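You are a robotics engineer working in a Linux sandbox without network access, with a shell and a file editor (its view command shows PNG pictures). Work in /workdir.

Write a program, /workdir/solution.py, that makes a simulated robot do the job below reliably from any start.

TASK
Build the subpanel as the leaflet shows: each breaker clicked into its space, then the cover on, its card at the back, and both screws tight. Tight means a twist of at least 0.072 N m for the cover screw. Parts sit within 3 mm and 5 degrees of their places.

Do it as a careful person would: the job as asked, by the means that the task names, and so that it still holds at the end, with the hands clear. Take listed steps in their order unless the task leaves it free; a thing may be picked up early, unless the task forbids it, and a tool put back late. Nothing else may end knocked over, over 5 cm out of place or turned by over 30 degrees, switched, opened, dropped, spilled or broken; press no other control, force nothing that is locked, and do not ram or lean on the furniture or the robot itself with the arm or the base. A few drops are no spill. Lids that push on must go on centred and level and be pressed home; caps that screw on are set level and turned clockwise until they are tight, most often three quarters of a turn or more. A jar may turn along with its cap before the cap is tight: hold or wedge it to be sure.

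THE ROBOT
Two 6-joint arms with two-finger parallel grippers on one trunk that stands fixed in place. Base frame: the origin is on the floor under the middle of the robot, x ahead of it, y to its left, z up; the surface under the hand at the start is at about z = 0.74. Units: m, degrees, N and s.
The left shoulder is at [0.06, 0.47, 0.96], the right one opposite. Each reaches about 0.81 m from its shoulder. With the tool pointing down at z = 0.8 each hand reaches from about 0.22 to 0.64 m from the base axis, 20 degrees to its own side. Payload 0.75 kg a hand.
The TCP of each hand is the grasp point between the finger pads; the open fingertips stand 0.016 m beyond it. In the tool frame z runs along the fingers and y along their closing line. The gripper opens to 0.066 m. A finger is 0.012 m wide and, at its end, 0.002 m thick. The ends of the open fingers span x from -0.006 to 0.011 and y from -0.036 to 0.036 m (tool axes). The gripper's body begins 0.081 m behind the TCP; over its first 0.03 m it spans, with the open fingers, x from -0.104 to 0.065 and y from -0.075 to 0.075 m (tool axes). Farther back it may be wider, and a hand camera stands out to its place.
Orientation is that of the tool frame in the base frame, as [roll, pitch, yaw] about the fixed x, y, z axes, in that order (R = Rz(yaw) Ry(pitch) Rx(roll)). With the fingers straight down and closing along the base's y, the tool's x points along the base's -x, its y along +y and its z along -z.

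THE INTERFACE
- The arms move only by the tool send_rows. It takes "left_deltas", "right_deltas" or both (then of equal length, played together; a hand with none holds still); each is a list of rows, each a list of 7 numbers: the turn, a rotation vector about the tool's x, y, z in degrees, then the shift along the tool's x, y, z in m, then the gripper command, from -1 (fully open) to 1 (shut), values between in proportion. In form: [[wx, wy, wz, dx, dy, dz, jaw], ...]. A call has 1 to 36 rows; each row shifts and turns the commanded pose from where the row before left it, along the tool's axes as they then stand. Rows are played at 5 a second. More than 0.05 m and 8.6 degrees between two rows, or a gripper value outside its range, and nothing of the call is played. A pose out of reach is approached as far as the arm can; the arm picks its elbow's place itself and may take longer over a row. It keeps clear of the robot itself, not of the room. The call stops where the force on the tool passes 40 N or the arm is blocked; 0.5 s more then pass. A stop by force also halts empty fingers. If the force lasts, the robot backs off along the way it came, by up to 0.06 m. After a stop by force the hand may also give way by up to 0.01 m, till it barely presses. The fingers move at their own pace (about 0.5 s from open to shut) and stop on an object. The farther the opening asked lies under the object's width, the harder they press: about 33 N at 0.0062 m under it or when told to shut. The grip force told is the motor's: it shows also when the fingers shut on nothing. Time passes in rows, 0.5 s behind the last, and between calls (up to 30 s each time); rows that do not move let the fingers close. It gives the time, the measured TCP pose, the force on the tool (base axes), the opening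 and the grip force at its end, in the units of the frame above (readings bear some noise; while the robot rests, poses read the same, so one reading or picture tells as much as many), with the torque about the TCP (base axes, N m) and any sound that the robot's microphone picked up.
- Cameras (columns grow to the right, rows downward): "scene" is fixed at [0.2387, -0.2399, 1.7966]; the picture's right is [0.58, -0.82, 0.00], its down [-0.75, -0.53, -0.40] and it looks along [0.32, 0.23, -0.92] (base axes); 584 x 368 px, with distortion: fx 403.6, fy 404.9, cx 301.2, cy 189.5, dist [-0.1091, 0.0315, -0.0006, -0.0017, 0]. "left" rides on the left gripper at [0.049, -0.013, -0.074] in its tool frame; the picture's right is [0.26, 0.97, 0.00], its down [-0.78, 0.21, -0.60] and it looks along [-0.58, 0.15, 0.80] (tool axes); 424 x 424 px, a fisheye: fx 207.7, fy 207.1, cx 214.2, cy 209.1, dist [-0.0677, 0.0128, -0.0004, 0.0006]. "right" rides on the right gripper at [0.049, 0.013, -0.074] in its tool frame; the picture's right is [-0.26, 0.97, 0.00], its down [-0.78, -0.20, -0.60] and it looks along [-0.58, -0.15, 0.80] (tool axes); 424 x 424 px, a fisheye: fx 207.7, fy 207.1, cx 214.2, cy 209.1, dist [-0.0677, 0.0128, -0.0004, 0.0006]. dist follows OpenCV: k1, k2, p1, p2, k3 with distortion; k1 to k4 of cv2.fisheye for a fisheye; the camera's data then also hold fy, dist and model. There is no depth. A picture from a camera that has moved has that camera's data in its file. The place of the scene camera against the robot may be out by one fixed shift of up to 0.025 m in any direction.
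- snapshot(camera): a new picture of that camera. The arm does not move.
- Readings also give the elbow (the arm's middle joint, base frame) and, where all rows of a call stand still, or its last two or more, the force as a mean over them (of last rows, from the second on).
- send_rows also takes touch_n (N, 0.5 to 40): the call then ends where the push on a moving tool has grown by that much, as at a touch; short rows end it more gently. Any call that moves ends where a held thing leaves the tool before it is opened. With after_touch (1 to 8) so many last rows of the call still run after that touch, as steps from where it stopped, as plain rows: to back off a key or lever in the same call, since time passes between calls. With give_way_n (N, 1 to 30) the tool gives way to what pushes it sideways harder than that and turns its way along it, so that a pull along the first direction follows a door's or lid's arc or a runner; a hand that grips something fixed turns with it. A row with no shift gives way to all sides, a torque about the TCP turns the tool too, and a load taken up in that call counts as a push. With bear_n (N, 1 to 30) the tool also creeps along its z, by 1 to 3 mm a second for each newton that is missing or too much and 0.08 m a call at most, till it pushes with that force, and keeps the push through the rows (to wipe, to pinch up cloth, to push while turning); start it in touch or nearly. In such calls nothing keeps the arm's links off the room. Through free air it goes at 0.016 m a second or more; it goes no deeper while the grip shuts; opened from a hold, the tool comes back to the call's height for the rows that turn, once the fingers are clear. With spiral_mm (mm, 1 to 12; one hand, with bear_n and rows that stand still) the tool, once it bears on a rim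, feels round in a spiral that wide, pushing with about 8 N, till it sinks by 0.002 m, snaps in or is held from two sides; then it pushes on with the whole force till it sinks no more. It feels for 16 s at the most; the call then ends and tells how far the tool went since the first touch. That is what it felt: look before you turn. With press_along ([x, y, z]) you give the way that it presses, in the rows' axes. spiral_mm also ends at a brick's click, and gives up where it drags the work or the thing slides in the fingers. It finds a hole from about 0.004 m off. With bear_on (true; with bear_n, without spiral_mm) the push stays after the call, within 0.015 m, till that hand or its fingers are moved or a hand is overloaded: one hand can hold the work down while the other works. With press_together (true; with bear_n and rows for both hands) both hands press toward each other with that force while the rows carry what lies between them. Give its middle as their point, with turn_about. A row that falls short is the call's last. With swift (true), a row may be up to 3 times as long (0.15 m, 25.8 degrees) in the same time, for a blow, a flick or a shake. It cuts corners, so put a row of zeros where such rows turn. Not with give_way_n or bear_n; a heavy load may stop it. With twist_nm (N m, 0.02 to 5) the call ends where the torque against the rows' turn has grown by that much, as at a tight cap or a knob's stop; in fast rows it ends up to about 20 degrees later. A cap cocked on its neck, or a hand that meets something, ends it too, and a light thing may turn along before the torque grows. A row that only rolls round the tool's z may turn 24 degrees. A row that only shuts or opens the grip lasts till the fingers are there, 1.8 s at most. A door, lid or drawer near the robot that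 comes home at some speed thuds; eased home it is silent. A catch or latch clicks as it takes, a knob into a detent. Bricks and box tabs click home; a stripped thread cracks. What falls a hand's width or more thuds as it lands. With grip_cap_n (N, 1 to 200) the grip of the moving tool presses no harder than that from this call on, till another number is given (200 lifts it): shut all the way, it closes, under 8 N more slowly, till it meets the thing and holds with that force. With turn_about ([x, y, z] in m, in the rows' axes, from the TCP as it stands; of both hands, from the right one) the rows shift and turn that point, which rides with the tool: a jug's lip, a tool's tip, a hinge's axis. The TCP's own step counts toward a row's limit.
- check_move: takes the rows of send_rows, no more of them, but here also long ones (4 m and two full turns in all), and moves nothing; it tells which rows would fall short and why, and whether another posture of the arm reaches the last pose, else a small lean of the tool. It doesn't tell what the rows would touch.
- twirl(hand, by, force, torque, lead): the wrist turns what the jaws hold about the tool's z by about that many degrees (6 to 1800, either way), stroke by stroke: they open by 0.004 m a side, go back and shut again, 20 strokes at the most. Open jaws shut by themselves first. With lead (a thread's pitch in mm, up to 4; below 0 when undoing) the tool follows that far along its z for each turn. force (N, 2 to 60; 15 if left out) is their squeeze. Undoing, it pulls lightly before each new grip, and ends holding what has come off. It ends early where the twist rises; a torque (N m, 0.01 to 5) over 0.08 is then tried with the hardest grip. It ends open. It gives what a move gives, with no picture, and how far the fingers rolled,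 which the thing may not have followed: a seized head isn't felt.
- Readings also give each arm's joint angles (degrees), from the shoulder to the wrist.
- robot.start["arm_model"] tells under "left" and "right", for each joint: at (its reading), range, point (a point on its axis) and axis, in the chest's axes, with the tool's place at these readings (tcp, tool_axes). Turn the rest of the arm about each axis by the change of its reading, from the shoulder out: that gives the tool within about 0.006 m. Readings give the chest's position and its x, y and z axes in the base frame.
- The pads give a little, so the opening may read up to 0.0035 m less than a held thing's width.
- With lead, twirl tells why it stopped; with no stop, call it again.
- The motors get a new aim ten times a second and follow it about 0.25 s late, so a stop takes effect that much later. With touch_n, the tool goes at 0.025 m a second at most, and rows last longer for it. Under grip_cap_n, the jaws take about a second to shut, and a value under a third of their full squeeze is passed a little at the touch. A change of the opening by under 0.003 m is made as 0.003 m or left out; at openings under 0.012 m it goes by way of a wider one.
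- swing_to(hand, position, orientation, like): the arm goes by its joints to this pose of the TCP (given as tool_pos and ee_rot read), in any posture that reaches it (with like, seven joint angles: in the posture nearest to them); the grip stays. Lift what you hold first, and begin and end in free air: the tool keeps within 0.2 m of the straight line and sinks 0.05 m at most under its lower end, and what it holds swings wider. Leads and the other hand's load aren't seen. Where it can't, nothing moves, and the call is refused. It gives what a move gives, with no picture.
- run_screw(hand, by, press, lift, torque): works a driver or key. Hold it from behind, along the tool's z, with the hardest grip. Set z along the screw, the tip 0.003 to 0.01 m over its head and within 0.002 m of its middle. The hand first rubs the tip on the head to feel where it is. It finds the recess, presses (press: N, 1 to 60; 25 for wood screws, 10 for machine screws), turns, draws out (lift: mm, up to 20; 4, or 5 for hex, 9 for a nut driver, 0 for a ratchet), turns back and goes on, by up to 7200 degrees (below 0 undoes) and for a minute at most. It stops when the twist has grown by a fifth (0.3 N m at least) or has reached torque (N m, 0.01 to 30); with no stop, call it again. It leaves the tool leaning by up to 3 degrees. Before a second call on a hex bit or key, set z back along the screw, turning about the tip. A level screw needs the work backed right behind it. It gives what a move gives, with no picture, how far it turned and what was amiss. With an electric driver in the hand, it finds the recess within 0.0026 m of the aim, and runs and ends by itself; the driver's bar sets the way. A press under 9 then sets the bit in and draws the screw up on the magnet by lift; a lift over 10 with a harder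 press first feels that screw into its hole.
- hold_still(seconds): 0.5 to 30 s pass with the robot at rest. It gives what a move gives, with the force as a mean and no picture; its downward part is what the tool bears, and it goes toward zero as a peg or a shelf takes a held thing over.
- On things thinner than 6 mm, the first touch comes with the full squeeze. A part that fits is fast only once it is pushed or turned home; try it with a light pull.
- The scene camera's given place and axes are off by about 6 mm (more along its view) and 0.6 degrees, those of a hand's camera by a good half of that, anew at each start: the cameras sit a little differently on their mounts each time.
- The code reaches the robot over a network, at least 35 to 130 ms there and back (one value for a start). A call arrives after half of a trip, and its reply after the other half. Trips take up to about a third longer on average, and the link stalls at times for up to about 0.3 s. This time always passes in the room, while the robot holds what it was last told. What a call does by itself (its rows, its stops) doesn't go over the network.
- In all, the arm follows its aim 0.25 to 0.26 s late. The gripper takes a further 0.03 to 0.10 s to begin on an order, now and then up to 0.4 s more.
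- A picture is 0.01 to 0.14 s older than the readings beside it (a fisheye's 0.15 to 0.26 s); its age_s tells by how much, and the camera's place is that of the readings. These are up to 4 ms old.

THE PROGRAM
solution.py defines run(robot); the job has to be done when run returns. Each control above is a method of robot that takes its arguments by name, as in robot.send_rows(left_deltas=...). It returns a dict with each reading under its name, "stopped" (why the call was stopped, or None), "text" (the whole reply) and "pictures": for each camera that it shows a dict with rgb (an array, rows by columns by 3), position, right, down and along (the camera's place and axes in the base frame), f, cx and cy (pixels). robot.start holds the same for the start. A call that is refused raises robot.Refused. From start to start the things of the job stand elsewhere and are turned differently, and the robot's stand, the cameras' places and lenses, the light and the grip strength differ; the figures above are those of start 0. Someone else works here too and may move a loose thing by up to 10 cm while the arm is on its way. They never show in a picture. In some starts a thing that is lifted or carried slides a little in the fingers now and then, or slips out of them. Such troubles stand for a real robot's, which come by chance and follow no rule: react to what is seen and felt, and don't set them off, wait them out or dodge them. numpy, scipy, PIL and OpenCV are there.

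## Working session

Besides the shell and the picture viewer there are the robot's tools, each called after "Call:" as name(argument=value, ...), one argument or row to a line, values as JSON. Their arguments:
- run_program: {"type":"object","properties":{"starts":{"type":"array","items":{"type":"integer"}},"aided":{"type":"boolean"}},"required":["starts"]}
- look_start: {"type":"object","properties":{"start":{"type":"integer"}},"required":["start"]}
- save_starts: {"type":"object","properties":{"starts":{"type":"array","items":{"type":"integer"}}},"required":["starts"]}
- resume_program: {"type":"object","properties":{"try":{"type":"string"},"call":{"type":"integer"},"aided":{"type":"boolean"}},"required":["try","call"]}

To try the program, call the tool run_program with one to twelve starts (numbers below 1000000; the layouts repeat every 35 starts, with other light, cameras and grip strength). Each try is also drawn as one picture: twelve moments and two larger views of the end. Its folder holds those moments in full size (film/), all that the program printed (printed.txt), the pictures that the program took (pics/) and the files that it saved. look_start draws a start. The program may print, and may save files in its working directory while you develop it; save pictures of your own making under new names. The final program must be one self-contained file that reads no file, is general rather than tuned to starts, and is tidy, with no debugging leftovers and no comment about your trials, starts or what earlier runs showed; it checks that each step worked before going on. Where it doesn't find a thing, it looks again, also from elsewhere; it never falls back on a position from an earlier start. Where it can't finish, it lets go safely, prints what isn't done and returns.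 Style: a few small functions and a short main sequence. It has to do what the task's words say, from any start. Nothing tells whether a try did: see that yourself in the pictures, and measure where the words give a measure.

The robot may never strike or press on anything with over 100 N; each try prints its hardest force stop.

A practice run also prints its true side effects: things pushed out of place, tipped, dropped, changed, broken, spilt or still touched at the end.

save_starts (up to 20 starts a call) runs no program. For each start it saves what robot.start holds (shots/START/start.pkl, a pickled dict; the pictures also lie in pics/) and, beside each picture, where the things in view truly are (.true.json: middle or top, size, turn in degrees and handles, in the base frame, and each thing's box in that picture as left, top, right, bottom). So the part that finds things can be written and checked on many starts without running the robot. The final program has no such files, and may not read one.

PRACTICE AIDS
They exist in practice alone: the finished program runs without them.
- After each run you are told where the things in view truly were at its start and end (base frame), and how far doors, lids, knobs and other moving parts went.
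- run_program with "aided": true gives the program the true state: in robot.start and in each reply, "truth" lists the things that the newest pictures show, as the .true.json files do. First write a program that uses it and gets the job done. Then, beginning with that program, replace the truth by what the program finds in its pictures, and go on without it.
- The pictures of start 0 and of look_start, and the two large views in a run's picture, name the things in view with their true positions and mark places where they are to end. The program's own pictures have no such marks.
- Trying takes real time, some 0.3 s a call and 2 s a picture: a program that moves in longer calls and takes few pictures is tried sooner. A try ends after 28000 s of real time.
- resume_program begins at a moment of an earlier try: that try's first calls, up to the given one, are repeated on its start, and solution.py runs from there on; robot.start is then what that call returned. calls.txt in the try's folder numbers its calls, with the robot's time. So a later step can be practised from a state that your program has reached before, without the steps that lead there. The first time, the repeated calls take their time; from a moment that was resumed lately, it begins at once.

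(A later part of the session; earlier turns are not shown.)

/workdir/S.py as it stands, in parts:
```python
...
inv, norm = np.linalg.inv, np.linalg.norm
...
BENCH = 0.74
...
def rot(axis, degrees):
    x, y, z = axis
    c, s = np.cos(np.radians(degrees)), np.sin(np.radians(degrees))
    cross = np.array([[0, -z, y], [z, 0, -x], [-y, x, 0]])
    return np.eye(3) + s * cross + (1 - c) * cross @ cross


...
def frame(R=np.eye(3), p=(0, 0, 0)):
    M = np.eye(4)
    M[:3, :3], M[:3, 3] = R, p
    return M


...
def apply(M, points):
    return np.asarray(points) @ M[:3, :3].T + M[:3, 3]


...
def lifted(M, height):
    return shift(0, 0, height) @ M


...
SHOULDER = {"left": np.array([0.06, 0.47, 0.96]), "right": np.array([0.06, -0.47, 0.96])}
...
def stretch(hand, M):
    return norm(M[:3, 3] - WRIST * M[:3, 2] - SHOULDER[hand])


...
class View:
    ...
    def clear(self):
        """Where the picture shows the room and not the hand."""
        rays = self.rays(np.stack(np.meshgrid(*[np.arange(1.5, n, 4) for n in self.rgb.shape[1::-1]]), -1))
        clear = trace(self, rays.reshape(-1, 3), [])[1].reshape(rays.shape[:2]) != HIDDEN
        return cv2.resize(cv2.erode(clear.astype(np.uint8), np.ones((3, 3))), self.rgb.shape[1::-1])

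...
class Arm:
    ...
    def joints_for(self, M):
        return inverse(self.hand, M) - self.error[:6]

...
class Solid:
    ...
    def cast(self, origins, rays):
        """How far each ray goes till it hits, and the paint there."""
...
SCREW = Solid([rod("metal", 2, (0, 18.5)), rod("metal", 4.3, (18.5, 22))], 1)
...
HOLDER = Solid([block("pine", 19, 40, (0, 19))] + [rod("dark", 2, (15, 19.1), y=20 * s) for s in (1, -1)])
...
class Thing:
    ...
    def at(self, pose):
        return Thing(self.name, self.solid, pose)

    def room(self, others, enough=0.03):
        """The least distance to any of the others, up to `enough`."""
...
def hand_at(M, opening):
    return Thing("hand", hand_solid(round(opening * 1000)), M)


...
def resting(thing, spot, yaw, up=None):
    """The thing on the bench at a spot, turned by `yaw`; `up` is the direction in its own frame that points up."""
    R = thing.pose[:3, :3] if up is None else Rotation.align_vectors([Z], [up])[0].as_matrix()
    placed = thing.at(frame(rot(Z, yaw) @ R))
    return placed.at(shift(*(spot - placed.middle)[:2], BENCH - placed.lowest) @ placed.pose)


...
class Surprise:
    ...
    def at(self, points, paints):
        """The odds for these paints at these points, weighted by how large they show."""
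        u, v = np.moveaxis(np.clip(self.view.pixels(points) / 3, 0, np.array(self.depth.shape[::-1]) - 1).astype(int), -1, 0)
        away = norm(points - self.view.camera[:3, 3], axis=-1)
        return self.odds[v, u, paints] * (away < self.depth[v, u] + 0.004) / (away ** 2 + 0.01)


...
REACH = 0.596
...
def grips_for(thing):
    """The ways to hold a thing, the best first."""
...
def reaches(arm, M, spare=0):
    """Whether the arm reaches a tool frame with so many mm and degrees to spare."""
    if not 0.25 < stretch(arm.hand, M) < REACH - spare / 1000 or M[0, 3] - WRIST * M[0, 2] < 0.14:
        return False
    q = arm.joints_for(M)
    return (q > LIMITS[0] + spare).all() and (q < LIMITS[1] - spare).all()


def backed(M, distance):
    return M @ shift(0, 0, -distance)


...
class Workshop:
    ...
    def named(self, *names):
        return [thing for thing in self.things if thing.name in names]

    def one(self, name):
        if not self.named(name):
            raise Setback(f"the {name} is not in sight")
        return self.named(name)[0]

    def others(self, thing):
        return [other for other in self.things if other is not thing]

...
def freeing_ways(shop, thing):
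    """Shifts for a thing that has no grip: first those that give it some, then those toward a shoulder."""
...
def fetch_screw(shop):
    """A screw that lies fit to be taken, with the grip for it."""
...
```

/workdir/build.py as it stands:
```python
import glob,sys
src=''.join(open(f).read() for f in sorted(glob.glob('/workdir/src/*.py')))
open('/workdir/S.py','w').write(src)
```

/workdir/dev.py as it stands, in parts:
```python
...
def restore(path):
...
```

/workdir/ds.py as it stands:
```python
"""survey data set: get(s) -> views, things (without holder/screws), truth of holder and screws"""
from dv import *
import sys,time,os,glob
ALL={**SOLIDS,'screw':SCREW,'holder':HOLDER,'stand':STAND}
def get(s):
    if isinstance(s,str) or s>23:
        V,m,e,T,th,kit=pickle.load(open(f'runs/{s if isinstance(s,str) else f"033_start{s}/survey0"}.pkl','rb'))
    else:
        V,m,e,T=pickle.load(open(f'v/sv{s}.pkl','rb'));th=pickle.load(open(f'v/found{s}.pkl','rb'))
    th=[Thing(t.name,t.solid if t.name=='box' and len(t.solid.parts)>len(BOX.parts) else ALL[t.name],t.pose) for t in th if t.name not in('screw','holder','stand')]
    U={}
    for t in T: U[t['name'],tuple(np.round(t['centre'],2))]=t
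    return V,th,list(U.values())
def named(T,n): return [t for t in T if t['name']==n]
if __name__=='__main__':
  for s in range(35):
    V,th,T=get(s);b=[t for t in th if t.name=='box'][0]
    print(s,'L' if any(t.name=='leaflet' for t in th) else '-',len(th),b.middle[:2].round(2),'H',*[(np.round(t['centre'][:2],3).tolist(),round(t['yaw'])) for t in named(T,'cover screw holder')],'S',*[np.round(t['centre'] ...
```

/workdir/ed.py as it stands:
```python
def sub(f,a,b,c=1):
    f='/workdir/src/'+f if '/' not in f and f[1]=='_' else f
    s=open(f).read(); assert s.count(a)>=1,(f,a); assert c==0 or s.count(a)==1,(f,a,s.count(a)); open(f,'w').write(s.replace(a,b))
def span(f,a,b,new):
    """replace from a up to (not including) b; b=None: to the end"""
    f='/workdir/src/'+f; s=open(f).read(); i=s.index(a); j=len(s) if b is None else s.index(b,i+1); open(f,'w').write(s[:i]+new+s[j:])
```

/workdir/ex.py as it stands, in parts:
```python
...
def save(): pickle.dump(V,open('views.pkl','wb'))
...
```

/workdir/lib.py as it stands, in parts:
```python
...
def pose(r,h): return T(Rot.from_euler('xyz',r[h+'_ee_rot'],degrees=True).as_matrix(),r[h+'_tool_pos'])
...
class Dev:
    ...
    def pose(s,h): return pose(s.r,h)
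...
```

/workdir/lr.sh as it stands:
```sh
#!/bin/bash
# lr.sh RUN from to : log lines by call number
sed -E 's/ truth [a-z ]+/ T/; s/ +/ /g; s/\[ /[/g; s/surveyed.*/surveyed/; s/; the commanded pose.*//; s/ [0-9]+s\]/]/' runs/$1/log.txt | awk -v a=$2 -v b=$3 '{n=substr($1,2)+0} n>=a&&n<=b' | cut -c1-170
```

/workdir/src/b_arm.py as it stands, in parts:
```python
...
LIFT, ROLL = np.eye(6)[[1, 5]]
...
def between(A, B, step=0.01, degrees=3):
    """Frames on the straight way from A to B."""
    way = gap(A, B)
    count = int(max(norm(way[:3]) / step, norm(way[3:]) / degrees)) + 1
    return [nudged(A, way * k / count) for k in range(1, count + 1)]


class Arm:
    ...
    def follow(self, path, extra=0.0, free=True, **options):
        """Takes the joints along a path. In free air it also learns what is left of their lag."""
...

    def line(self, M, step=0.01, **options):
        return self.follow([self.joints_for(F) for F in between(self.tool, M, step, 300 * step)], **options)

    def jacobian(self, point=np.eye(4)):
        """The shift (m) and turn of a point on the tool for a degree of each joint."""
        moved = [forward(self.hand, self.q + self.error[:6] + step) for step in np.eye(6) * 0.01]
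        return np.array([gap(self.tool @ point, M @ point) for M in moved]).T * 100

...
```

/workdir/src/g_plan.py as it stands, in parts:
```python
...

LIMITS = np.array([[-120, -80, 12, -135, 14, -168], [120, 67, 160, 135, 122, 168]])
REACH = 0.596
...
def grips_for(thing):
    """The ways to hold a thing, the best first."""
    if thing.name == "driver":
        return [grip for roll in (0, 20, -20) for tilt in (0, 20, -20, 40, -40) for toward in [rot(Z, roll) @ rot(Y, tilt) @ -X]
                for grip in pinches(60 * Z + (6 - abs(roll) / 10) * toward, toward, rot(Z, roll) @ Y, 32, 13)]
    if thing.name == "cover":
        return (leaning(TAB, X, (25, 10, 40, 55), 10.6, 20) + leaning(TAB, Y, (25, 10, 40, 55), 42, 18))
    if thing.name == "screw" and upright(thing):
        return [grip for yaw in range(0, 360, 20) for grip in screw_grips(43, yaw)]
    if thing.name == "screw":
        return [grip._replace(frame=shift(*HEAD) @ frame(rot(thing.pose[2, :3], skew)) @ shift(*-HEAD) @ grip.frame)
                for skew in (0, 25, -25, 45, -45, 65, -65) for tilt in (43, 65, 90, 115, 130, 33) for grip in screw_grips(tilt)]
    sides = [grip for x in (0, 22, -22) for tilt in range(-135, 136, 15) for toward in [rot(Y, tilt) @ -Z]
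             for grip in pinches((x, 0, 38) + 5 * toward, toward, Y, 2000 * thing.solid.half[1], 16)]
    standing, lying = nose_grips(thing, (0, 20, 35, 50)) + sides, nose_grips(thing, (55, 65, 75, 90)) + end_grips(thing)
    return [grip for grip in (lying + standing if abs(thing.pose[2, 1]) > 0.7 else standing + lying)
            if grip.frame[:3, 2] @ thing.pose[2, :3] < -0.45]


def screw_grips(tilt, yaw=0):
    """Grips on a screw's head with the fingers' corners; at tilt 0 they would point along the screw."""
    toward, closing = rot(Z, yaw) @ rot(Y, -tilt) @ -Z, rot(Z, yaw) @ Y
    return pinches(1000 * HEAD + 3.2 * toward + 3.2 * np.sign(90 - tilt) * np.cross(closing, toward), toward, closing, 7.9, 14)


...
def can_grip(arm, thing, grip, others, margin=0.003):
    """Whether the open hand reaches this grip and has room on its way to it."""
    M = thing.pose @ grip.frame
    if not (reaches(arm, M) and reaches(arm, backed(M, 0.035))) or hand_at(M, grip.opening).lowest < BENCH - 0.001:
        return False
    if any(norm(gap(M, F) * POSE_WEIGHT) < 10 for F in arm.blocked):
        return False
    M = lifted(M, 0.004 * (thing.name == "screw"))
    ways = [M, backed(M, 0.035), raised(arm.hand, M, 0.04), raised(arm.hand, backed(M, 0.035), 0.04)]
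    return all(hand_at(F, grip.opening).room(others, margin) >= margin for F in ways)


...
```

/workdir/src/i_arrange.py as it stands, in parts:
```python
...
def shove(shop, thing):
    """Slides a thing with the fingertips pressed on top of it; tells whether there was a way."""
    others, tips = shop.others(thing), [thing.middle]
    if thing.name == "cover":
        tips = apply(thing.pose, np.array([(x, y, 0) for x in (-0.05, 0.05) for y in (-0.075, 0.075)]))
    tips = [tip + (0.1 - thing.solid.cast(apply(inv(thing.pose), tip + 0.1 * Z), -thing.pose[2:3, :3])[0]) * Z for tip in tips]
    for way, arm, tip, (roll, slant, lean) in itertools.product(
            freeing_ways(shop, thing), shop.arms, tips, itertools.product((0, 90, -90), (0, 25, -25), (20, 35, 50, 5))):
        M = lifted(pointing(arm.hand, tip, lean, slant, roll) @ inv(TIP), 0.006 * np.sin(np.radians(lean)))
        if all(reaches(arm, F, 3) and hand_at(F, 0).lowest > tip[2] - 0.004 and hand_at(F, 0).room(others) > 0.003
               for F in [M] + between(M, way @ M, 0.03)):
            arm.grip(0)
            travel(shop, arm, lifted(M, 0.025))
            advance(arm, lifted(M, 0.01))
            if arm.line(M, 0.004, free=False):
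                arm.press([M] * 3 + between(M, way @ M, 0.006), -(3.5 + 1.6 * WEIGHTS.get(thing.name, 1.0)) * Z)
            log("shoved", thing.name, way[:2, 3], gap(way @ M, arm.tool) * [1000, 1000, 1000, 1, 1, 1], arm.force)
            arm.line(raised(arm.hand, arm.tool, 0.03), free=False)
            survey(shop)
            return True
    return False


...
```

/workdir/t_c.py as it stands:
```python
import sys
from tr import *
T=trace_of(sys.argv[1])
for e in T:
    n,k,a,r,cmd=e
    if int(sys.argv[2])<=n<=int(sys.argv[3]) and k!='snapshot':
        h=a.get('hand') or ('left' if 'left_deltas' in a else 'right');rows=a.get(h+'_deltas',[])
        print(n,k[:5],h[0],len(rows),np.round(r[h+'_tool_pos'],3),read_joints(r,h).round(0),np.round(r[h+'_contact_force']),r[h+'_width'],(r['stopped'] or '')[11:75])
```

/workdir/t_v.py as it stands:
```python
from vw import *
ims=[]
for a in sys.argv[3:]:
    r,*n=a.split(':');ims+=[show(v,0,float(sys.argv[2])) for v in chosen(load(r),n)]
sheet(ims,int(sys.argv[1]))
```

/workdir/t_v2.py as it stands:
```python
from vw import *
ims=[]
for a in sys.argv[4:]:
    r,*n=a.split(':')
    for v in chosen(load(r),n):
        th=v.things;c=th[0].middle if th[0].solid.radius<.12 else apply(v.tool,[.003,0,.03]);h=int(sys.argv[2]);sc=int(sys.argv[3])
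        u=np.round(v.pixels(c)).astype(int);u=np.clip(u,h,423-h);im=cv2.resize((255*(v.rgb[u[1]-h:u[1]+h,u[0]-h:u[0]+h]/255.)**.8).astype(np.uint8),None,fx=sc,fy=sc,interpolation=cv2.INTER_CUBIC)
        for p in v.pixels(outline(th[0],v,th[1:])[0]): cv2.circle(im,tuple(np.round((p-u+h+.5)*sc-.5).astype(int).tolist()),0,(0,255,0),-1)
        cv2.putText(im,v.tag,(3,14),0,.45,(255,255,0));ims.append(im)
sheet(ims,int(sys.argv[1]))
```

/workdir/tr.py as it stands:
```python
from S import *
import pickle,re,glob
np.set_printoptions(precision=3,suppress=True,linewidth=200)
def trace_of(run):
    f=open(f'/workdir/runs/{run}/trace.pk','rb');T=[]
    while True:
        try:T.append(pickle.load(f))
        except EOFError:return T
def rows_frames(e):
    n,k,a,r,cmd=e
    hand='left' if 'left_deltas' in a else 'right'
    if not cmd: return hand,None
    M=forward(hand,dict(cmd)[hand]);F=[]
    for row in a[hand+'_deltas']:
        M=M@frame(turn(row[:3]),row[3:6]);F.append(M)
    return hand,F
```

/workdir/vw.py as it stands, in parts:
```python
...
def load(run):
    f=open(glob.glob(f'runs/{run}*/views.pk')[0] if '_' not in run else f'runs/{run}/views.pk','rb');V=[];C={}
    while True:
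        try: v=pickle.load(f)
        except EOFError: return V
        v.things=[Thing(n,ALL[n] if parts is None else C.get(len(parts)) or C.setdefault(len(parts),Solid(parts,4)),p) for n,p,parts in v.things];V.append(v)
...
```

```bash
cd /workdir; export OMP_NUM_THREADS=1; cat > t_f.py <<'E'
import dev,S,sys
from dev import *
shop=dev.restore('046_start53/cp_in-1')
for t in shop.things: print(t.name,t.middle,t.pose[:3,2])
sc=shop.one('screw');o=shop.others(sc);arm=shop.right
G=grips_for(sc)
for k,g in enumerate(G):
    M=sc.pose@g.frame
    if stretch('right',M)<REACH:
        ways=[lifted(M,.004),backed(M,.035)]
        print(k,round(stretch('right',M),3),arm.joints_for(M).round(0),reaches(arm,M),reaches(arm,backed(M,.035)),round(hand_at(M,g.opening).lowest,4),[round(hand_at(F,g.opening).room(o),4) for F in ways])
W=freeing_ways(shop,sc);print(len(W),[w[:2,3] for w in W[:3]])
tip=sc.middle
print(sc.solid.cast(apply(inv(sc.pose), tip + 0.1 * Z), -sc.pose[2:3, :3]))
E
python3 t_f.py; python3 t_v.py 3 1 046_start53:131-133
```

```text
box [ 0.3252 -0.0876  0.788 ] [ 0.0003 -0.0004  1.    ]
leaflet [ 0.8661 -0.0931  0.8744] [ 0.0085 -0.0044  1.    ]
driver [ 0.283  -0.5791  0.7555] [-0.0355 -0.9993 -0.0064]
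stand [0.0425 0.     0.78  ] [0. 0. 1.]
holder [ 0.6004 -0.383   0.7495] [0. 0. 1.]
screw [ 0.7573 -0.3742  0.7435] [0.8587 0.4932 0.1392]
8 0.576 [  2.  68.  47.  49.  29. -63.] False True 0.7406 [np.float64(0.021), np.float64(0.0189)]
9 0.573 [  2.  67.  49.  51.  28. 115.] False True 0.7385 [np.float64(-0.0001), np.float64(0.0052)]
32 0.563 [  8.  64.  55. -11.  14.  15.] True False 0.7406 [np.float64(0.0183), np.float64(0.0175)]
33 0.559 [   8.   64.   57.  -12.   13. -164.] False False 0.7385 [np.float64(-0.0143), np.float64(0.0028)]
56 0.578 [ 14.  68.  46. -44.  31.  62.] False True 0.7406 [np.float64(0.0186), np.float64(0.0175)]
57 0.575 [  14.   68.   48.  -46.   30. -115.] False True 0.7385 [np.float64(-0.0136), np.float64(0.0029)]
48 [array([-0.0636, -0.0636]), array([-0.0779, -0.045 ]), array([-0.0869,  0.0233])]
(array([0.098]), array([6]))
```

View /workdir/v/a.png

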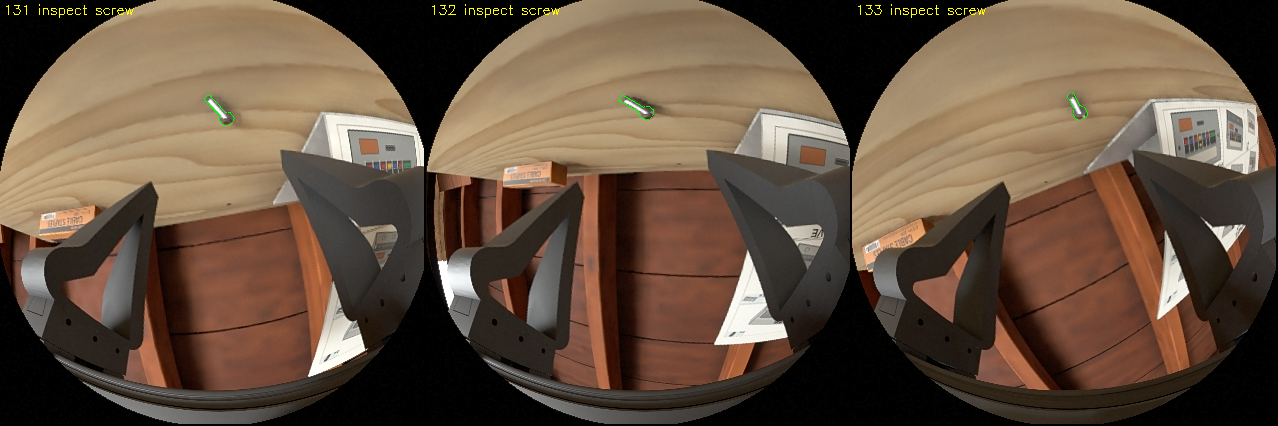

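```bash
cd /workdir; export OMP_NUM_THREADS=1; cat > t_f.py <<'E'
from S import *
import pickle,glob
np.set_printoptions(precision=1,suppress=True,linewidth=200)
E=[]
for f in glob.glob('runs/03[3-5]_start*/survey0.pkl')+glob.glob('runs/046_start*/survey0.pkl'):
    e=pickle.load(open(f,'rb'))[2];E+=[e['right'][:6],e['left'][:6]]
E=np.array(E);print(len(E),E.std(0),E.min(0),E.max(0));np.save('v/errors.npy',E)
st=pickle.load(open('shots/0/start.pkl','rb'))
print([(round(j['at']),j['range']) for j in st['arm_model']['right']['joints']] if 'joints' in st['arm_model']['right'] else st['arm_model']['right'].keys())
from ds import get,named
for s in range(35):
    V,th,T=get(s)
    r=[round(norm(np.array(t['centre'][:2])-SHOULDER['right'][:2]),3) for t in named(T,'cover screw')]
    if max(r)>.66: print(s,r,[t['centre'] for t in named(T,'cover screw')])
E
python3 t_f.py
```

```text
80 [0.8 0.2 0.3 2.2 1.3 2.3] [-1.6 -0.4 -1.  -6.1 -2.8 -4.8] [1.9 0.5 0.8 4.5 3.5 3.5]
dict_keys(['at', 'range', 'point', 'axis', 'slides', 'tcp', 'tool_axes'])
0 [np.float64(0.683), np.float64(0.564)] [[0.743, -0.447, 0.743], [0.61, -0.345, 0.743]]
4 [np.float64(0.483), np.float64(0.664)] [[0.539, -0.408, 0.743], [0.717, -0.376, 0.743]]
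12 [np.float64(0.521), np.float64(0.667)] [[0.542, -0.272, 0.743], [0.722, -0.39, 0.743]]
18 [np.float64(0.702), np.float64(0.547)] [[0.755, -0.371, 0.743], [0.605, -0.518, 0.743]]
20 [np.float64(0.683), np.float64(0.644)] [[0.738, -0.388, 0.743], [0.687, -0.322, 0.743]]
```

```bash
cd /workdir; export OMP_NUM_THREADS=1; python3 - <<'E'
from ed import *
sub('g_plan.py','[[-120, -80, 12, -135, 14, -168], [120, 67, 160, 135, 122, 168]]','[[-120, -80, 12, -135, 12, -168], [120, 68, 160, 135, 122, 168]]')
sub('g_plan.py','for tilt in (43, 65, 90, 115, 130, 33)','for tilt in (43, 65, 90, 112, 122, 131, 33)')
sub('g_plan.py','reaches(arm, backed(M, 0.035))) or hand_at','reaches(arm, backed(M, 0.035), -3)) or hand_at')
sub('i_arrange.py','(20, 35, 50, 5)','(20, 35, 42, 50, 5)')
sub('b_arm.py','''    def line(self, M, step=0.01, **options):
        return self.follow([self.joints_for(F) for F in between(self.tool, M, step, 300 * step)], **options)
''','''    def line(self, M, step=0.01, **options):
        """Goes straight to a tool frame. A long roll comes first, since its shorter way may lead past the wrist's end."""
        spin = self.joints_for(M)[5] - self.q[5]
        if abs(spin) > 120:
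            self.follow([self.q + ROLL * angle for angle in np.linspace(0, spin, 9)[1:]])
        return self.follow([self.joints_for(F) for F in between(self.tool, M, step, 300 * step)], **options)
''')
E
python3 build.py; cat > t_dry.py <<'E'
import dev,S,sys
from dev import *
from ds import get,named
shop0=dev.restore('046_start53/cp_in-1')
ev=[];E=np.load('v/errors.npy')
def take(shop,arm,t,g): 
    M=t.pose@g.frame;ev.append(f"{np.degrees(np.arcsin(abs(M[:3,1]@t.pose[:3,2]))):.0f}");return g
def put(shop,arm,t,g,p): t.pose=p.pose
S.take,S.put=take,put
S.shove=lambda *a: False
rng=np.random.default_rng(0)
for s in map(int,sys.argv[1:]):
    V,th,T=get(s);h=named(T,'cover screw holder')[0]
    base=[t for t in shop0.things if t.name in('box','driver','stand')]+[t for t in th if t.name=='leaflet']
    base.append(Thing('holder',HOLDER,frame(rot(Z,h['yaw']+90),[*h['centre'][:2],BENCH])))
    c=max((np.array(t['centre']) for t in named(T,'cover screw')),key=lambda c:norm(c[:2]-SHOULDER['right'][:2]))
    for k in range(2):
        res=[]
        for yaw in range(0,360,30):
            shop0.right.error[:6]=E[rng.integers(len(E))]
            sc=resting(Thing('screw',SCREW,frame(rot(Y,82))),c+rng.normal(0,.003,3),yaw)
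            shop0.things=[t.at(t.pose) for t in base]+[sc];ev.clear()
            try: S.fetch_screw(shop0);res.append('+'.join(ev) or '-')
            except Setback: res.append('X')
        print(s,*res,flush=True)
E
time python3 t_dry.py 18 0 20; ./lr.sh 046_start35 860 1400 | grep -v -E "inspect|confirm box" | head -70
```

```text
18 0 0 25 64 44 25 - 0 25 64 44 25
18 0 X 25 64 44 25 - 0 25 64 44 25
0 0 0 25 64 25 - - - 25 64 44 0
0 0 0 44 64 25 - - - 25 64 44 25
20 0 0 25 44 44 0 - - 25 44 44 0
20 0 0 25 44 44 0 - - 25 44 44 0
[863] taken red 0.0432 [-0.5 -0.3 0.4 0.3 0.2 0.3]
[865] held red 0.7364 [-0.2 0. 0.7 -0.7 -0.4 -0.3] v111 T[-1.9 -4.4 0.2] tilt 0
[870] confirm red 0.6426 [1.7 2. 1.3 -0. -0.1 -0.6] v112 T[-1.6 -4. 0.2] tilt 0
[873] confirm red 0.294 [1.2 0.4 -0.3 0.1 -0.1 0.7] v113 T[-2.8 -4.4 0.5] tilt 0
[876] taken red 0.0432 [-0.7 -0.2 0.6 -0. 0. 0.3]
[878] held red 0.6728 [-0.1 -0.1 0.6 0. -0.3 0.5] v114 T[-1.6 -2.7 -0.4] tilt 1
[880] down 0.07 red [0.3 -0.2 0.8] [0.5 -0.7 -1.9 -0.2 0.4 -0.3]
[882] down 0.018 red [5.3 5. -2.5] [0.1 -0.5 -0.3 0.1 -0.1 -0.4]
[883] held red 0.772 [-0.2 -0.2 1.2 0.1 0.2 0.1] v116 T[-1.9 -2.6 -1.1] tilt 0
[885] down 0.014 red [3.2 3.4 -3.3] [-0.1 -0.1 0.8 0.1 -0.1 0.2]
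[886] press 0 [-1.3 -2.2 1.6] [-0.3 0.2 11.4 0.1 0.2 -0.3]
[887] press 0.0 [0.3 0.1 2.5] [0.6 0. 8.5 0.1 0. 0.1]
[888] press 4.0 [4.8 2.6 3.3] [0.4 -0.3 4.6 0.2 -0.1 0.1]
[889] press 2.0 [1.4 -0.1 1.6] [0.3 -0.4 3.2 0.1 0. 0.1]
[890] press 6.0 [2.2 -1.4 10.5] [0.5 -0.4 2.1 0.1 0. -0. ]
[891] !! send_rows heard: snap
[891] press 10.0 [2.5 -0.9 12.2] [0.7 -0. 1.1 0.2 -0.1 -0.2]
[895] confirm red 0.5269 [-1. 0.4 2.9 0.3 0.9 -0.1] v118 T[-1.1 -2.5 -2.8] tilt 0
[895] CHECKPOINT 6
[901] shoved cover [-0.0869 0.0233] [-9.9154 3.288 -11.6879 0.7813 2.1814 -0.0735] [7.9 -2.1 -2.2]
[999] surveyed
[1003] confirm cover 0.7839 [0.1 0.2 -0.2 -0. 0. 0. ] v125 T[0.7 -6.5 0.8] tilt 0
[1008] drag lead [-0.0007 -0.0018 0. ] [8.3 -1.9 -4.3]
[1009] confirm cover 0.7278 [1.3 -0.2 0.2 -0. -0.1 0.1] v126 T[1.5 -6.8 1.1] tilt 0
[1010] drag lead [0.001 -0.0018 0. ] [6.4 -2.2 -5.5]
[1011] confirm cover 0.7003 [1.3 -0.6 0.1 -0.1 -0.1 0. ] v127 T[1.5 -6. 1.1] tilt 0
[1012] drag lead [0.0013 -0.0011 0. ] [5.6 -1.8 -6.8]
[1013] confirm cover 0.6923 [0.1 -0.3 0.1 -0. -0.1 -0.1] v128 T[1.7 -5.4 1.2] tilt 0
[1017] confirm cover 0.7611 [0.1 -0.3 -0.2 0. -0.1 0. ] v129 T[0.6 -5.1 0.4] tilt 0
[1025] confirm cover 0.4627 [-0.8 -4. -0.2 -0.2 -0. -0.1] v131 T[1.4 -1.1 0.6] tilt 0
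[1028] taken cover 0.0116 [-0.4 -0.5 1.7 0. -0.1 -0. ]
[1030] held cover 0.743 [0.7 1.9 2.1 0.3 0.7 0.7] v132 T[-2.6 -2.3 1.5] tilt 2
[1031] watched cover 0.8777 [-0.1 0. 1.2 -0.2 0.1 -0.8] v133 T[-2.5 -2.4 0.3] tilt 2
[1031] off [-2.0857 -0.7949 62.5202 -0.8624 1.3762 -0.1033]
[1033] held cover 0.7567 [0.5 -0.9 1.5 -0. -0. -0.2] v134 T[-1.7 -0.3 1.4] tilt 1
[1034] watched cover 0.876 [0.1 2.9 1.9 -0.2 0.3 0. ] v135 T[-2.9 -3.2 -0.5] tilt 1
[1034] off [-2.4369 -0.8533 37.3011 -0.5089 0.3296 0.0977]
[1036] held cover 0.8599 [0.5 -1. 1.6 -0.2 0.2 -0.3] v136 T[-2.3 0.6 2.1] tilt 1
[1037] watched cover 0.8593 [0.2 2.6 2.1 -0.3 0.2 0.2] v137 T[-2.5 -2.1 0.1] tilt 1
[1037] off [-1.9067 0.0674 17.7137 -0.4764 0.7203 0.4129]
[1042] hover [-0.9589 0.262 11.5293 -0.7225 0.3872 -0.0966] [-0.1 -0.1 -1.9]
[1043] tap 0.006 [-1.3954 -0.4079 8.2201 -0.2274 -0.0157 -0.0612] [-2.7 5.7 -2.1]
[1044] tap 0.001 [0.5271 -0.9423 3.4559 -0.3418 0.0795 -0.1416] [-4. 6. -3.3]
[1045] tap -0.003 [0.2729 -1.204 0.7872 -0.4612 0.0105 0.2113] [-0.2 1.8 0.4]
[1046] held cover 0.8609 [0.6 -0.3 1.5 1.3 -0.1 -0.1] v138 T[-2.5 0.3 2.3] tilt 1
[1047] watched cover 0.8193 [-0.2 2.6 2.5 -0.5 -0. 0. ] v139 T[-2.4 -2.5 -0.2] tilt 1
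[1047] off [0.2271 -0.2457 0.9775 0.8153 -0.3736 0.1678]
[1049] held cover 0.8607 [0.6 -0.7 1.6 0.8 0. -0.3] v140 T[-2. 0.4 1.2] tilt 1
[1050] watched cover 0.86 [-0.2 2.8 1.5 -0.5 0.1 0.2] v141 T[-1.8 -2.5 -0.3] tilt 1
[1050] off [-1.6375 0.3754 19.0496 -0.7153 0.8571 0.3792]
[1055] hover [0.3899 -0.0285 11.0205 -0.509 -1.078 0.9773] [-3.8 4.7 -2.8]
[1056] tap 0.006 [-0.7175 -1.241 8.4259 -0.3588 0.1216 0.2232] [-4.1 5.6 -1.8]
[1057] tap 0.001 [-0.3814 -0.7831 3.3706 -0.2828 -0.0167 0.1404] [-3.2 3.9 4.1]
[1058] tap -0.003 [0.2678 -1.1312 3.2902 -0.5992 -0.074 0.196 ] [-4.4 9.8 7.9]
[1059] held cover 0.834 [0.5 0.5 1.2 3.5 -0.3 -0.2] v142 T[-2.5 -0.2 2.4] tilt 2
[1060] watched cover 0.8095 [-0.1 2.9 2.3 -0.3 0.2 0.1] v143 T[-2.5 -3.3 0. ] tilt 2
[1060] off [0.3193 -0.0394 3.7371 2.2628 -0.3711 0.2098]
[1062] held cover 0.8266 [0.6 0.5 1.1 3.6 -0. -0.3] v144 T[-2.2 -0.4 1.6] tilt 0
[1063] watched cover 0.7938 [-0.2 3. 2. -0.1 0.1 0.1] v145 T[-2.1 -3.5 -0.4] tilt 0
[1063] off [0.799 -1.428 19.1649 0.0277 0.1105 0.0603]
[1067] hover [-0.009 -0.2501 12.5629 0.1012 0.3441 -0.2717] [-0.2 0.8 -1.7]
[1068] tap 0.006 [-1.5003 -0.8578 8.1459 -0.1446 0.1516 -0.2846] [0.9 0.7 -0.4]
[1069] tap 0.001 [-0.6832 -0.4328 1.1265 -0.0712 0.3029 -0.0408] [0.5 -0.9 -0.3]
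[1070] tap -0.003 [-0.5059 -0.4626 -1.8463 0.0124 0.162 -0.0067] [-1.8 2.3 3. ]
[1071] held cover 0.8644 [0.7 1.1 1.4 3.8 -0.4 -0.2] v146 T[-1.9 -0.5 1.3] tilt 0
[1072] watched cover 0.8604 [0.3 2. 2.1 -0.2 0.3 0.1] v147 T[-2.3 -2.5 -0.8] tilt 0
[1072] off [0.0616 -0.3585 -1.4672 0.0541 -0.0385 0.0496]
[1084] seated cover 0.8633 [0.4 -0.3 -0.5 -0.1 -0.9 -0.1] v148 T[-1.5 -3. 1.1] tilt 0
[1084] seated cover 0.8633 [0.4 -0.3 -0.5 -0.1 -0.9 -0.1] v149 T[-1.5 -3. 1.1] tilt 0
[1084] seated cover 0.8633 [0.4 -0.3 -0.5 -0.1 -0.9 -0.1] v150 T[-1.5 -3. 1.1] tilt 0
real	0m2.049s
user	0m1.937s
sys	0m0.109s
```

```bash
cd /workdir; export OMP_NUM_THREADS=1; python3 - <<'E'
from ed import *
sub('g_plan.py','''                for skew in (0, 25, -25, 45, -45, 65, -65) for tilt in (43, 65, 90, 112, 122, 131, 33) for grip in screw_grips(tilt)]''',
'''                for skew in (0, 12, -12, 25, -25, 45, -45, 65, -65) for tilt in (43, 65, 90, 112, 120, 125, 130, 135, 33, 38)
                for grip in screw_grips(tilt)]''')
E
python3 build.py; sed -i 's/for k in range(2)/for k in range(8)/' t_dry.py; time python3 t_dry.py 18;  ./lr.sh 046_start35 1085 1400 | grep -v -E "inspect|confirm box|tap|hover" | head -70
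```

```text
18 0 0 25 64 44 12 - 0 25 64 44 25
18 0 0 25 64 44 12 - 0 25 64 44 12
18 0 0 25 64 44 12 - 0 25 64 44 12
18 0 0 44 64 44 12 - 0 25 64 44 25
18 0 0 25 64 44 12 - 0 25 64 44 12
18 0 0 25 64 44 12 - - 25 64 44 12
18 0 0 44 64 44 12 - 0 25 64 44 12
18 0 0 25 64 44 12 - 0 25 64 44 12
[1087] confirm screw 0.3598 [-2.3 1.1 -0. -0. -0. 8.3] v151 T[-0.5 -3.5 -0.5] tilt 82
[1091] taken screw 0.008 [0.1 -0.8 -0.1 0.1 0.3 -0. ]
[1092] pinched screw 0.0 [0. 0. 0. 0. 0. 0.] v152 T[-2.6 -6.6 -0.5] tilt 82
[1093] facing (-0.002, np.float64(2.1122416270859006), 200) [36.5457 41.6074 80.5128 13.3529 100.7964 19.2832]
[1109] entered screw v155 T[-3.2 -3.1 -3. ] tilt 0
[1109] CHECKPOINT in-1
[1113] confirm screw 0.5714 [-2. -0.5 -0. -0. 0. 0.6] v156 T[-4.4 -5.3 -0.5] tilt 82
[1118] taken screw 0.0032 [0.2 -2.8 -1.1 -0.1 -0.1 -0.2]
[1118] SETBACK the screw is not in the fingers
[1210] surveyed
[1214] confirm screw 0.4786 [-2.2 -1.2 -0. -0. 0. 0.2] v160 T[-4.4 -4.5 -0.5] tilt 82
[1218] taken screw 0.0032 [0.5 -0.7 -0.3 -0. -0.1 -0. ]
[1218] SETBACK the screw is not in the fingers
[1311] surveyed
[1314] confirm screw 0.6935 [2.5 1.3 -0. -0. 0. -3.1] v164 T[-8.8 -6. -0.5] tilt 82
[1318] !! send_rows stopped in row 2 (right hand): the held thing left the tool
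[1318] taken screw 0.0 [-0.2 -2.2 -1.1 -0.1 -0.1 -0. ]
[1318] SETBACK the screw is not in the fingers
real	0m3.676s
user	0m3.494s
sys	0m0.180s
```

```bash
cd /workdir; export OMP_NUM_THREADS=1; rm v/a.png; python3 t_v2.py 4 50 3 046_start35:151,152 046_start35:156 046_start35:160 046_start35:164 046_start35:168-169 046_start35:173-174 2>&1 | tail -1; python3 t_v2.py 4 50 3 046_start35:151-152 046_start35:156 046_start35:160 046_start35:164 046_start35:168-169 046_start35:174; python3 t_c.py 046_start35 1110 1119;python3 t_c.py 046_start35 1211 1219;  python3 t_c.py 046_start35 1312 1319; grep -h -E "(taken|pinched) screw" runs/046_start*/log.txt | sed -E 's/ +/ /g; s/truth cover screw/T/' | cut -c1-110 | paste - - | head -50
```

```text
ValueError: invalid literal for int() with base 10: '151,152'
1110 send_ r 2 [ 0.352 -0.21   0.863] [ 36.  44.  72.  12. 107.  20.] [-7. -5. -0.] 0.022 
1111 send_ r 36 [ 0.712 -0.431  0.871] [  1.  49.  53.   9.  50. 159.] [-11.   0.   0.] 0.022 
1112 send_ r 10 [ 0.718 -0.443  0.779] [  0.  57.  57.  11.  36. 160.] [0. 0. 2.] 0.022 
1114 send_ r 4 [ 0.723 -0.441  0.771] [  0.  59.  54.  12.  37. 158.] [-10.   1.   2.] 0.022 
1115 send_ r 6 [ 0.737 -0.437  0.754] [  1.  65.  46.  11.  39. 160.] [-12.   0.   2.] 0.022 
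1116 send_ r 3 [ 0.737 -0.438  0.754] [  1.  65.  46.  10.  39. 161.] [-8. -1.  3.] 0.022 
1117 send_ r 4 [ 0.737 -0.437  0.752] [  1.  65.  46.  11.  39. 160.] [-16.  -1.   8.] 0.022 
1118 send_ r 2 [ 0.737 -0.435  0.753] [  1.  65.  46.  11.  39. 160.] [-2.  0.  7.] 0.0032 
1119 send_ l 5 [0.324 0.514 1.02 ] [ 10. -17. 116.  -1.  80.  -1.] [-4.  0. -1.] 0.0308 
1211 send_ r 2 [ 0.737 -0.479  0.79 ] [ -8.  64.  44.  35.  48. -33.] [-9.  0.  2.] 0.0216 
1212 send_ r 36 [ 0.714 -0.436  0.833] [   8.   50.   63.  -31.   37. -131.] [2. 1. 3.] 0.0216 
1213 send_ r 6 [ 0.714 -0.436  0.78 ] [   8.   55.   64.  -37.   32. -125.] [-9. -1.  2.] 0.0216 
1215 send_ r 4 [ 0.717 -0.441  0.77 ] [   8.   57.   62.  -37.   31. -125.] [-9. -1.  2.] 0.0216 
1216 send_ r 6 [ 0.732 -0.446  0.755] [   7.   62.   55.  -33.   33. -129.] [-11.  -1.   2.] 0.0216 
1217 send_ r 4 [ 0.732 -0.446  0.753] [   7.   62.   55.  -33.   33. -130.] [-2. -0.  4.] 0.0212 
1218 send_ r 2 [ 0.732 -0.445  0.753] [   7.   62.   55.  -33.   32. -130.] [-1. -1.  6.] 0.0032 
1219 send_ l 5 [0.322 0.515 1.021] [ 10. -18. 116.  -1.  81.  -1.] [3. 1. 1.] 0.0656 
1312 send_ r 2 [ 0.728 -0.463  0.8  ] [  9.  55.  68. -75.  29.  81.] [-3.  0.  3.] 0.0224 
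1313 send_ r 30 [ 0.718 -0.473  0.778] [ -6.  55.  70.  63.  24. -79.] [-7.  1.  4.] 0.0224 
1315 send_ r 5 [ 0.729 -0.466  0.771] [ -5.  57.  67.  59.  21. -73.] [-8.  0.  3.] 0.0224 
1316 send_ r 6 [ 0.745 -0.461  0.758] [ -4.  62.  60.  51.  22. -64.] [-7.  1.  3.] 0.0224 
1317 send_ r 4 [ 0.746 -0.461  0.756] [ -4.  62.  59.  52.  22. -64.] [-6.  0.  7.] 0.0224 
1318 send_ r 2 [ 0.746 -0.46   0.755] [ -4.  62.  59.  50.  22. -63.] [-2. -0.  2.] 0.0 row 2 (right hand): the held thing left the tool; the commanded 
1319 send_ r 2 [ 0.746 -0.463  0.755] [ -4.  62.  59.  50.  22. -62.] [-0. -0. -0.] 0.022 
[1091 2113s] taken screw 0.008 [ 0.1 -0.8 -0.1 0.1 0.3 -0. ]	[1092 2113s] pinched screw 0.0 [0. 0. 0. 0. 0. 0.] v152 T [-2.6 -6.6 -0.5] tilt 82
[1118 2159s] taken screw 0.0032 [ 0.2 -2.8 -1.1 -0.1 -0.1 -0.2]	[1218 2366s] taken screw 0.0032 [ 0.5 -0.7 -0.3 -0. -0.1 -0. ]
[1318 2578s] taken screw 0.0 [-0.2 -2.2 -1.1 -0.1 -0.1 -0. ]	[1420 2790s] taken screw 0.008 [-0.3 -2.7 -0.4 0.2 0.1 -0.5]
[1421 2790s] pinched screw 0.881 [-2. 1.2 -0. 0. 0. -0.1] v169 T [-4.2 -5.9 -0.5] tilt 82	[1447 2853s] taken screw 0.008 [ 0.3 -0.5 -0.5 0.2 -0.1 0.2]
[1448 2853s] pinched screw 0.0 [0. 0. 0. 0. 0. 0.] v174 T [-3. -7.3 -0.5] tilt 82	[1238 2402s] taken screw 0.0078 [-0.6 0.7 0.6 0.1 0.8 -0.4]
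[1239 2402s] pinched screw 0.0 [0. 0. 0. 0. 0. 0.] v170 T [-7.8 -0.7 -0.5] tilt 82	[1264 2444s] taken screw 0.0078 [0.1 0.7 1.9 0.1 0.2 0.3]
[1265 2444s] pinched screw 0.0 [0. 0. 0. 0. 0. 0.] v175 T [-5.8 -1.6 -0.5] tilt 82	[1293 2505s] taken screw 0.0078 [-2.2 -0.1 -0.7 -0.3 0.6 0.6]
[1294 2505s] pinched screw 0.0 [ 3.1 -0.7 0. 0. -0. -1.1] v180 T [-9.8 -1.6 0.5] tilt 82	[1715 3438s] taken screw 0.0078 [ 1. -0.6 1.1 -0.2 -0. -0.1]
[1716 3438s] pinched screw 0.0 [0. 0. 0. 0. 0. 0.] v207 T [ 6.6 1.6 -0.5] tilt 83	[1750 3497s] taken screw 0.0078 [-0.3 0.6 -0.8 0.1 0.2 0.1]
[1751 3497s] pinched screw 0.0 [ 1.4 -0.2 0. -0. -0. -0.2] v213 T [ 5.5 -1.4 -0.5] tilt 82	[1778 3560s] taken screw 0.0 [-0.7 1. -1.3 -0.1 0.2 0.1]
[1878 3771s] taken screw 0.0076 [ 0.3 0.9 -0.9 0. -0.1 0.2]	[1879 3771s] pinched screw 0.0081 [ 0.2 0. -0. 0. 0. 0.1] v222 T [ 4.2 -0.8 0.5] tilt 83
[1234 2481s] taken screw 0.0081 [ 2.1 1.4 2.7 0.2 -0.3 -0.2]	[1235 2481s] pinched screw 0.0 [0. 0. 0. 0. 0. 0.] v166 T [ 2.8 3.2 -0.5] tilt 82
[1261 2540s] taken screw 0.0078 [-1.8 0.7 -1.4 0.2 0.4 -0. ]	[1262 2540s] pinched screw 0.8973 [-0.2 0.5 0. 0. -0. -0.1] v171 T [ 3.3 1.5 -0.5] tilt 82
[1298 2604s] taken screw 0.0078 [ 0.4 -3.3 1.7 -0.3 -0.1 -0.2]	[1299 2604s] pinched screw 0.7301 [-0. -0.3 -0. 0. -0. -2.8] v177 T [ 3. 3.4 -0.5] tilt 82
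[1323 2661s] taken screw 0.0075 [ 0.9 0.4 -0.2 -0. -0.5 0.2]	[1324 2661s] pinched screw 0.0 [0. 0. 0. 0. 0. 0.] v182 T [3.2 3. 0.5] tilt 82
[593 1023s] taken screw 0.0078 [ 0.3 -0. 1.4 0.2 -0.2 0.2]	[594 1023s] pinched screw 0.0 [0. 0. 0. 0. 0. 0.] v109 T [-0.3 -1.7 0.5] tilt 82
[619 1067s] taken screw 0.0082 [ 2. 0.5 2.2 0.2 -0.4 0.4]	[620 1067s] pinched screw 0.8723 [-0.6 1.5 -0. 0. 0. 7.3] v114 T [ 1.2 -2.9 0.5] tilt 82
[645 1127s] taken screw 0.0078 [ 0.1 -0.1 0.6 0.3 0. -0. ]	[646 1127s] pinched screw 0.0 [0. 0. 0. 0. 0. 0.] v119 T [-1.5 1.2 -0.5] tilt 82
[752 1440s] taken screw 0.008 [ 2.1 -0.5 1.4 0.2 -0.1 -0.4]	[753 1440s] pinched screw 0.0 [0. 0. 0. 0. 0. 0.] v124 T [-0.2 4. -0.5] tilt 82
[548 998s] taken screw 0.0079 [-0.1 -0.5 -1.1 0.1 0.3 -0.2]	[549 998s] pinched screw 0.0 [0. 0. 0. 0. 0. 0.] v103 T [ 0.7 0.5 -0. ] tilt 1
[570 1032s] taken screw 0.0079 [ 0.1 -0.5 -0.4 -0. -0.2 -0.2]	[571 1032s] pinched screw 0.0 [0. 0. 0. 0. 0. 0.] v108 T [1.8 1.6 0.5] tilt 82
[597 1092s] taken screw 0.0077 [-2. -0.7 -1.9 -0.3 0.4 -0.1]	[598 1092s] pinched screw 0.8509 [ 1.1 -0.4 0. -0. 0. 0.7] v113 T [-2.6 3.7 -0.5] tilt 82
[856 1654s] taken screw 0.0079 [ 0.4 -0.8 0.3 -0.4 0.1 0.1]	[857 1654s] pinched screw 0.5306 [ 1.2 0.8 -0. 0. -0. -3.7] v139 T [-2.1 1.1 -0.5] tilt 82
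[885 1717s] taken screw 0.0074 [-0.4 2.2 2.7 0.4 -0.1 0.1]	[886 1717s] pinched screw 0.0 [0. 0. 0. 0. 0. 0.] v144 T [-3.4 4.4 0.5] tilt 83
[195 368s] taken screw 0.0078 [ 0.1 0.1 1.1 0. -0.2 -0.2]	[196 368s] pinched screw 0.6203 [ 2. 4.7 -0. 0. 0. 10.8] v33 T [4.3 0.6 0.5] tilt 82
[719 1342s] taken screw 0.0078 [ 0.3 -1.5 -0. 0.4 0.3 0.3]	[720 1342s] pinched screw 0.0 [0. 0. 0. 0. 0. 0.] v124 T [ 6.1 -1.5 0.5] tilt 83
[746 1388s] taken screw 0.0078 [ 0.1 0.1 0.3 -0. 0.1 -0.1]	[747 1388s] pinched screw 0.0 [0. 0. 0. 0. 0. 0.] v129 T [1.5 1.6 0.5] tilt 83
[773 1448s] taken screw 0.0078 [ 0.7 -2.4 0.4 -0.3 -0.3 -0.3]	[774 1448s] pinched screw 0.0 [0. 0. 0. 0. 0. 0.] v134 T [ 3.7 0.9 -0.5] tilt 82
[762 1427s] taken screw 0.0077 [-2.4 -0.5 -2.8 -0.3 0.2 -0.1]	[763 1427s] pinched screw 0.0 [0. 0. 0. 0. 0. 0.] v134 T [-5.8 0.2 -0. ] tilt 3
[789 1470s] taken screw 0.0077 [ 0.4 0.8 0.8 -0. -0.2 0.1]	[790 1470s] pinched screw 0.7889 [ 1.7 -1.5 -0. -0. -0. 0.8] v139 T [-6.7 2.6 -0.5] tilt 82
[816 1522s] taken screw 0.0077 [ 0.7 1. -0.6 0. -0. -0. ]	[817 1522s] pinched screw 0.0 [0. 0. 0. 0. 0. 0.] v144 T [-5.3 1.1 -0.5] tilt 82
```

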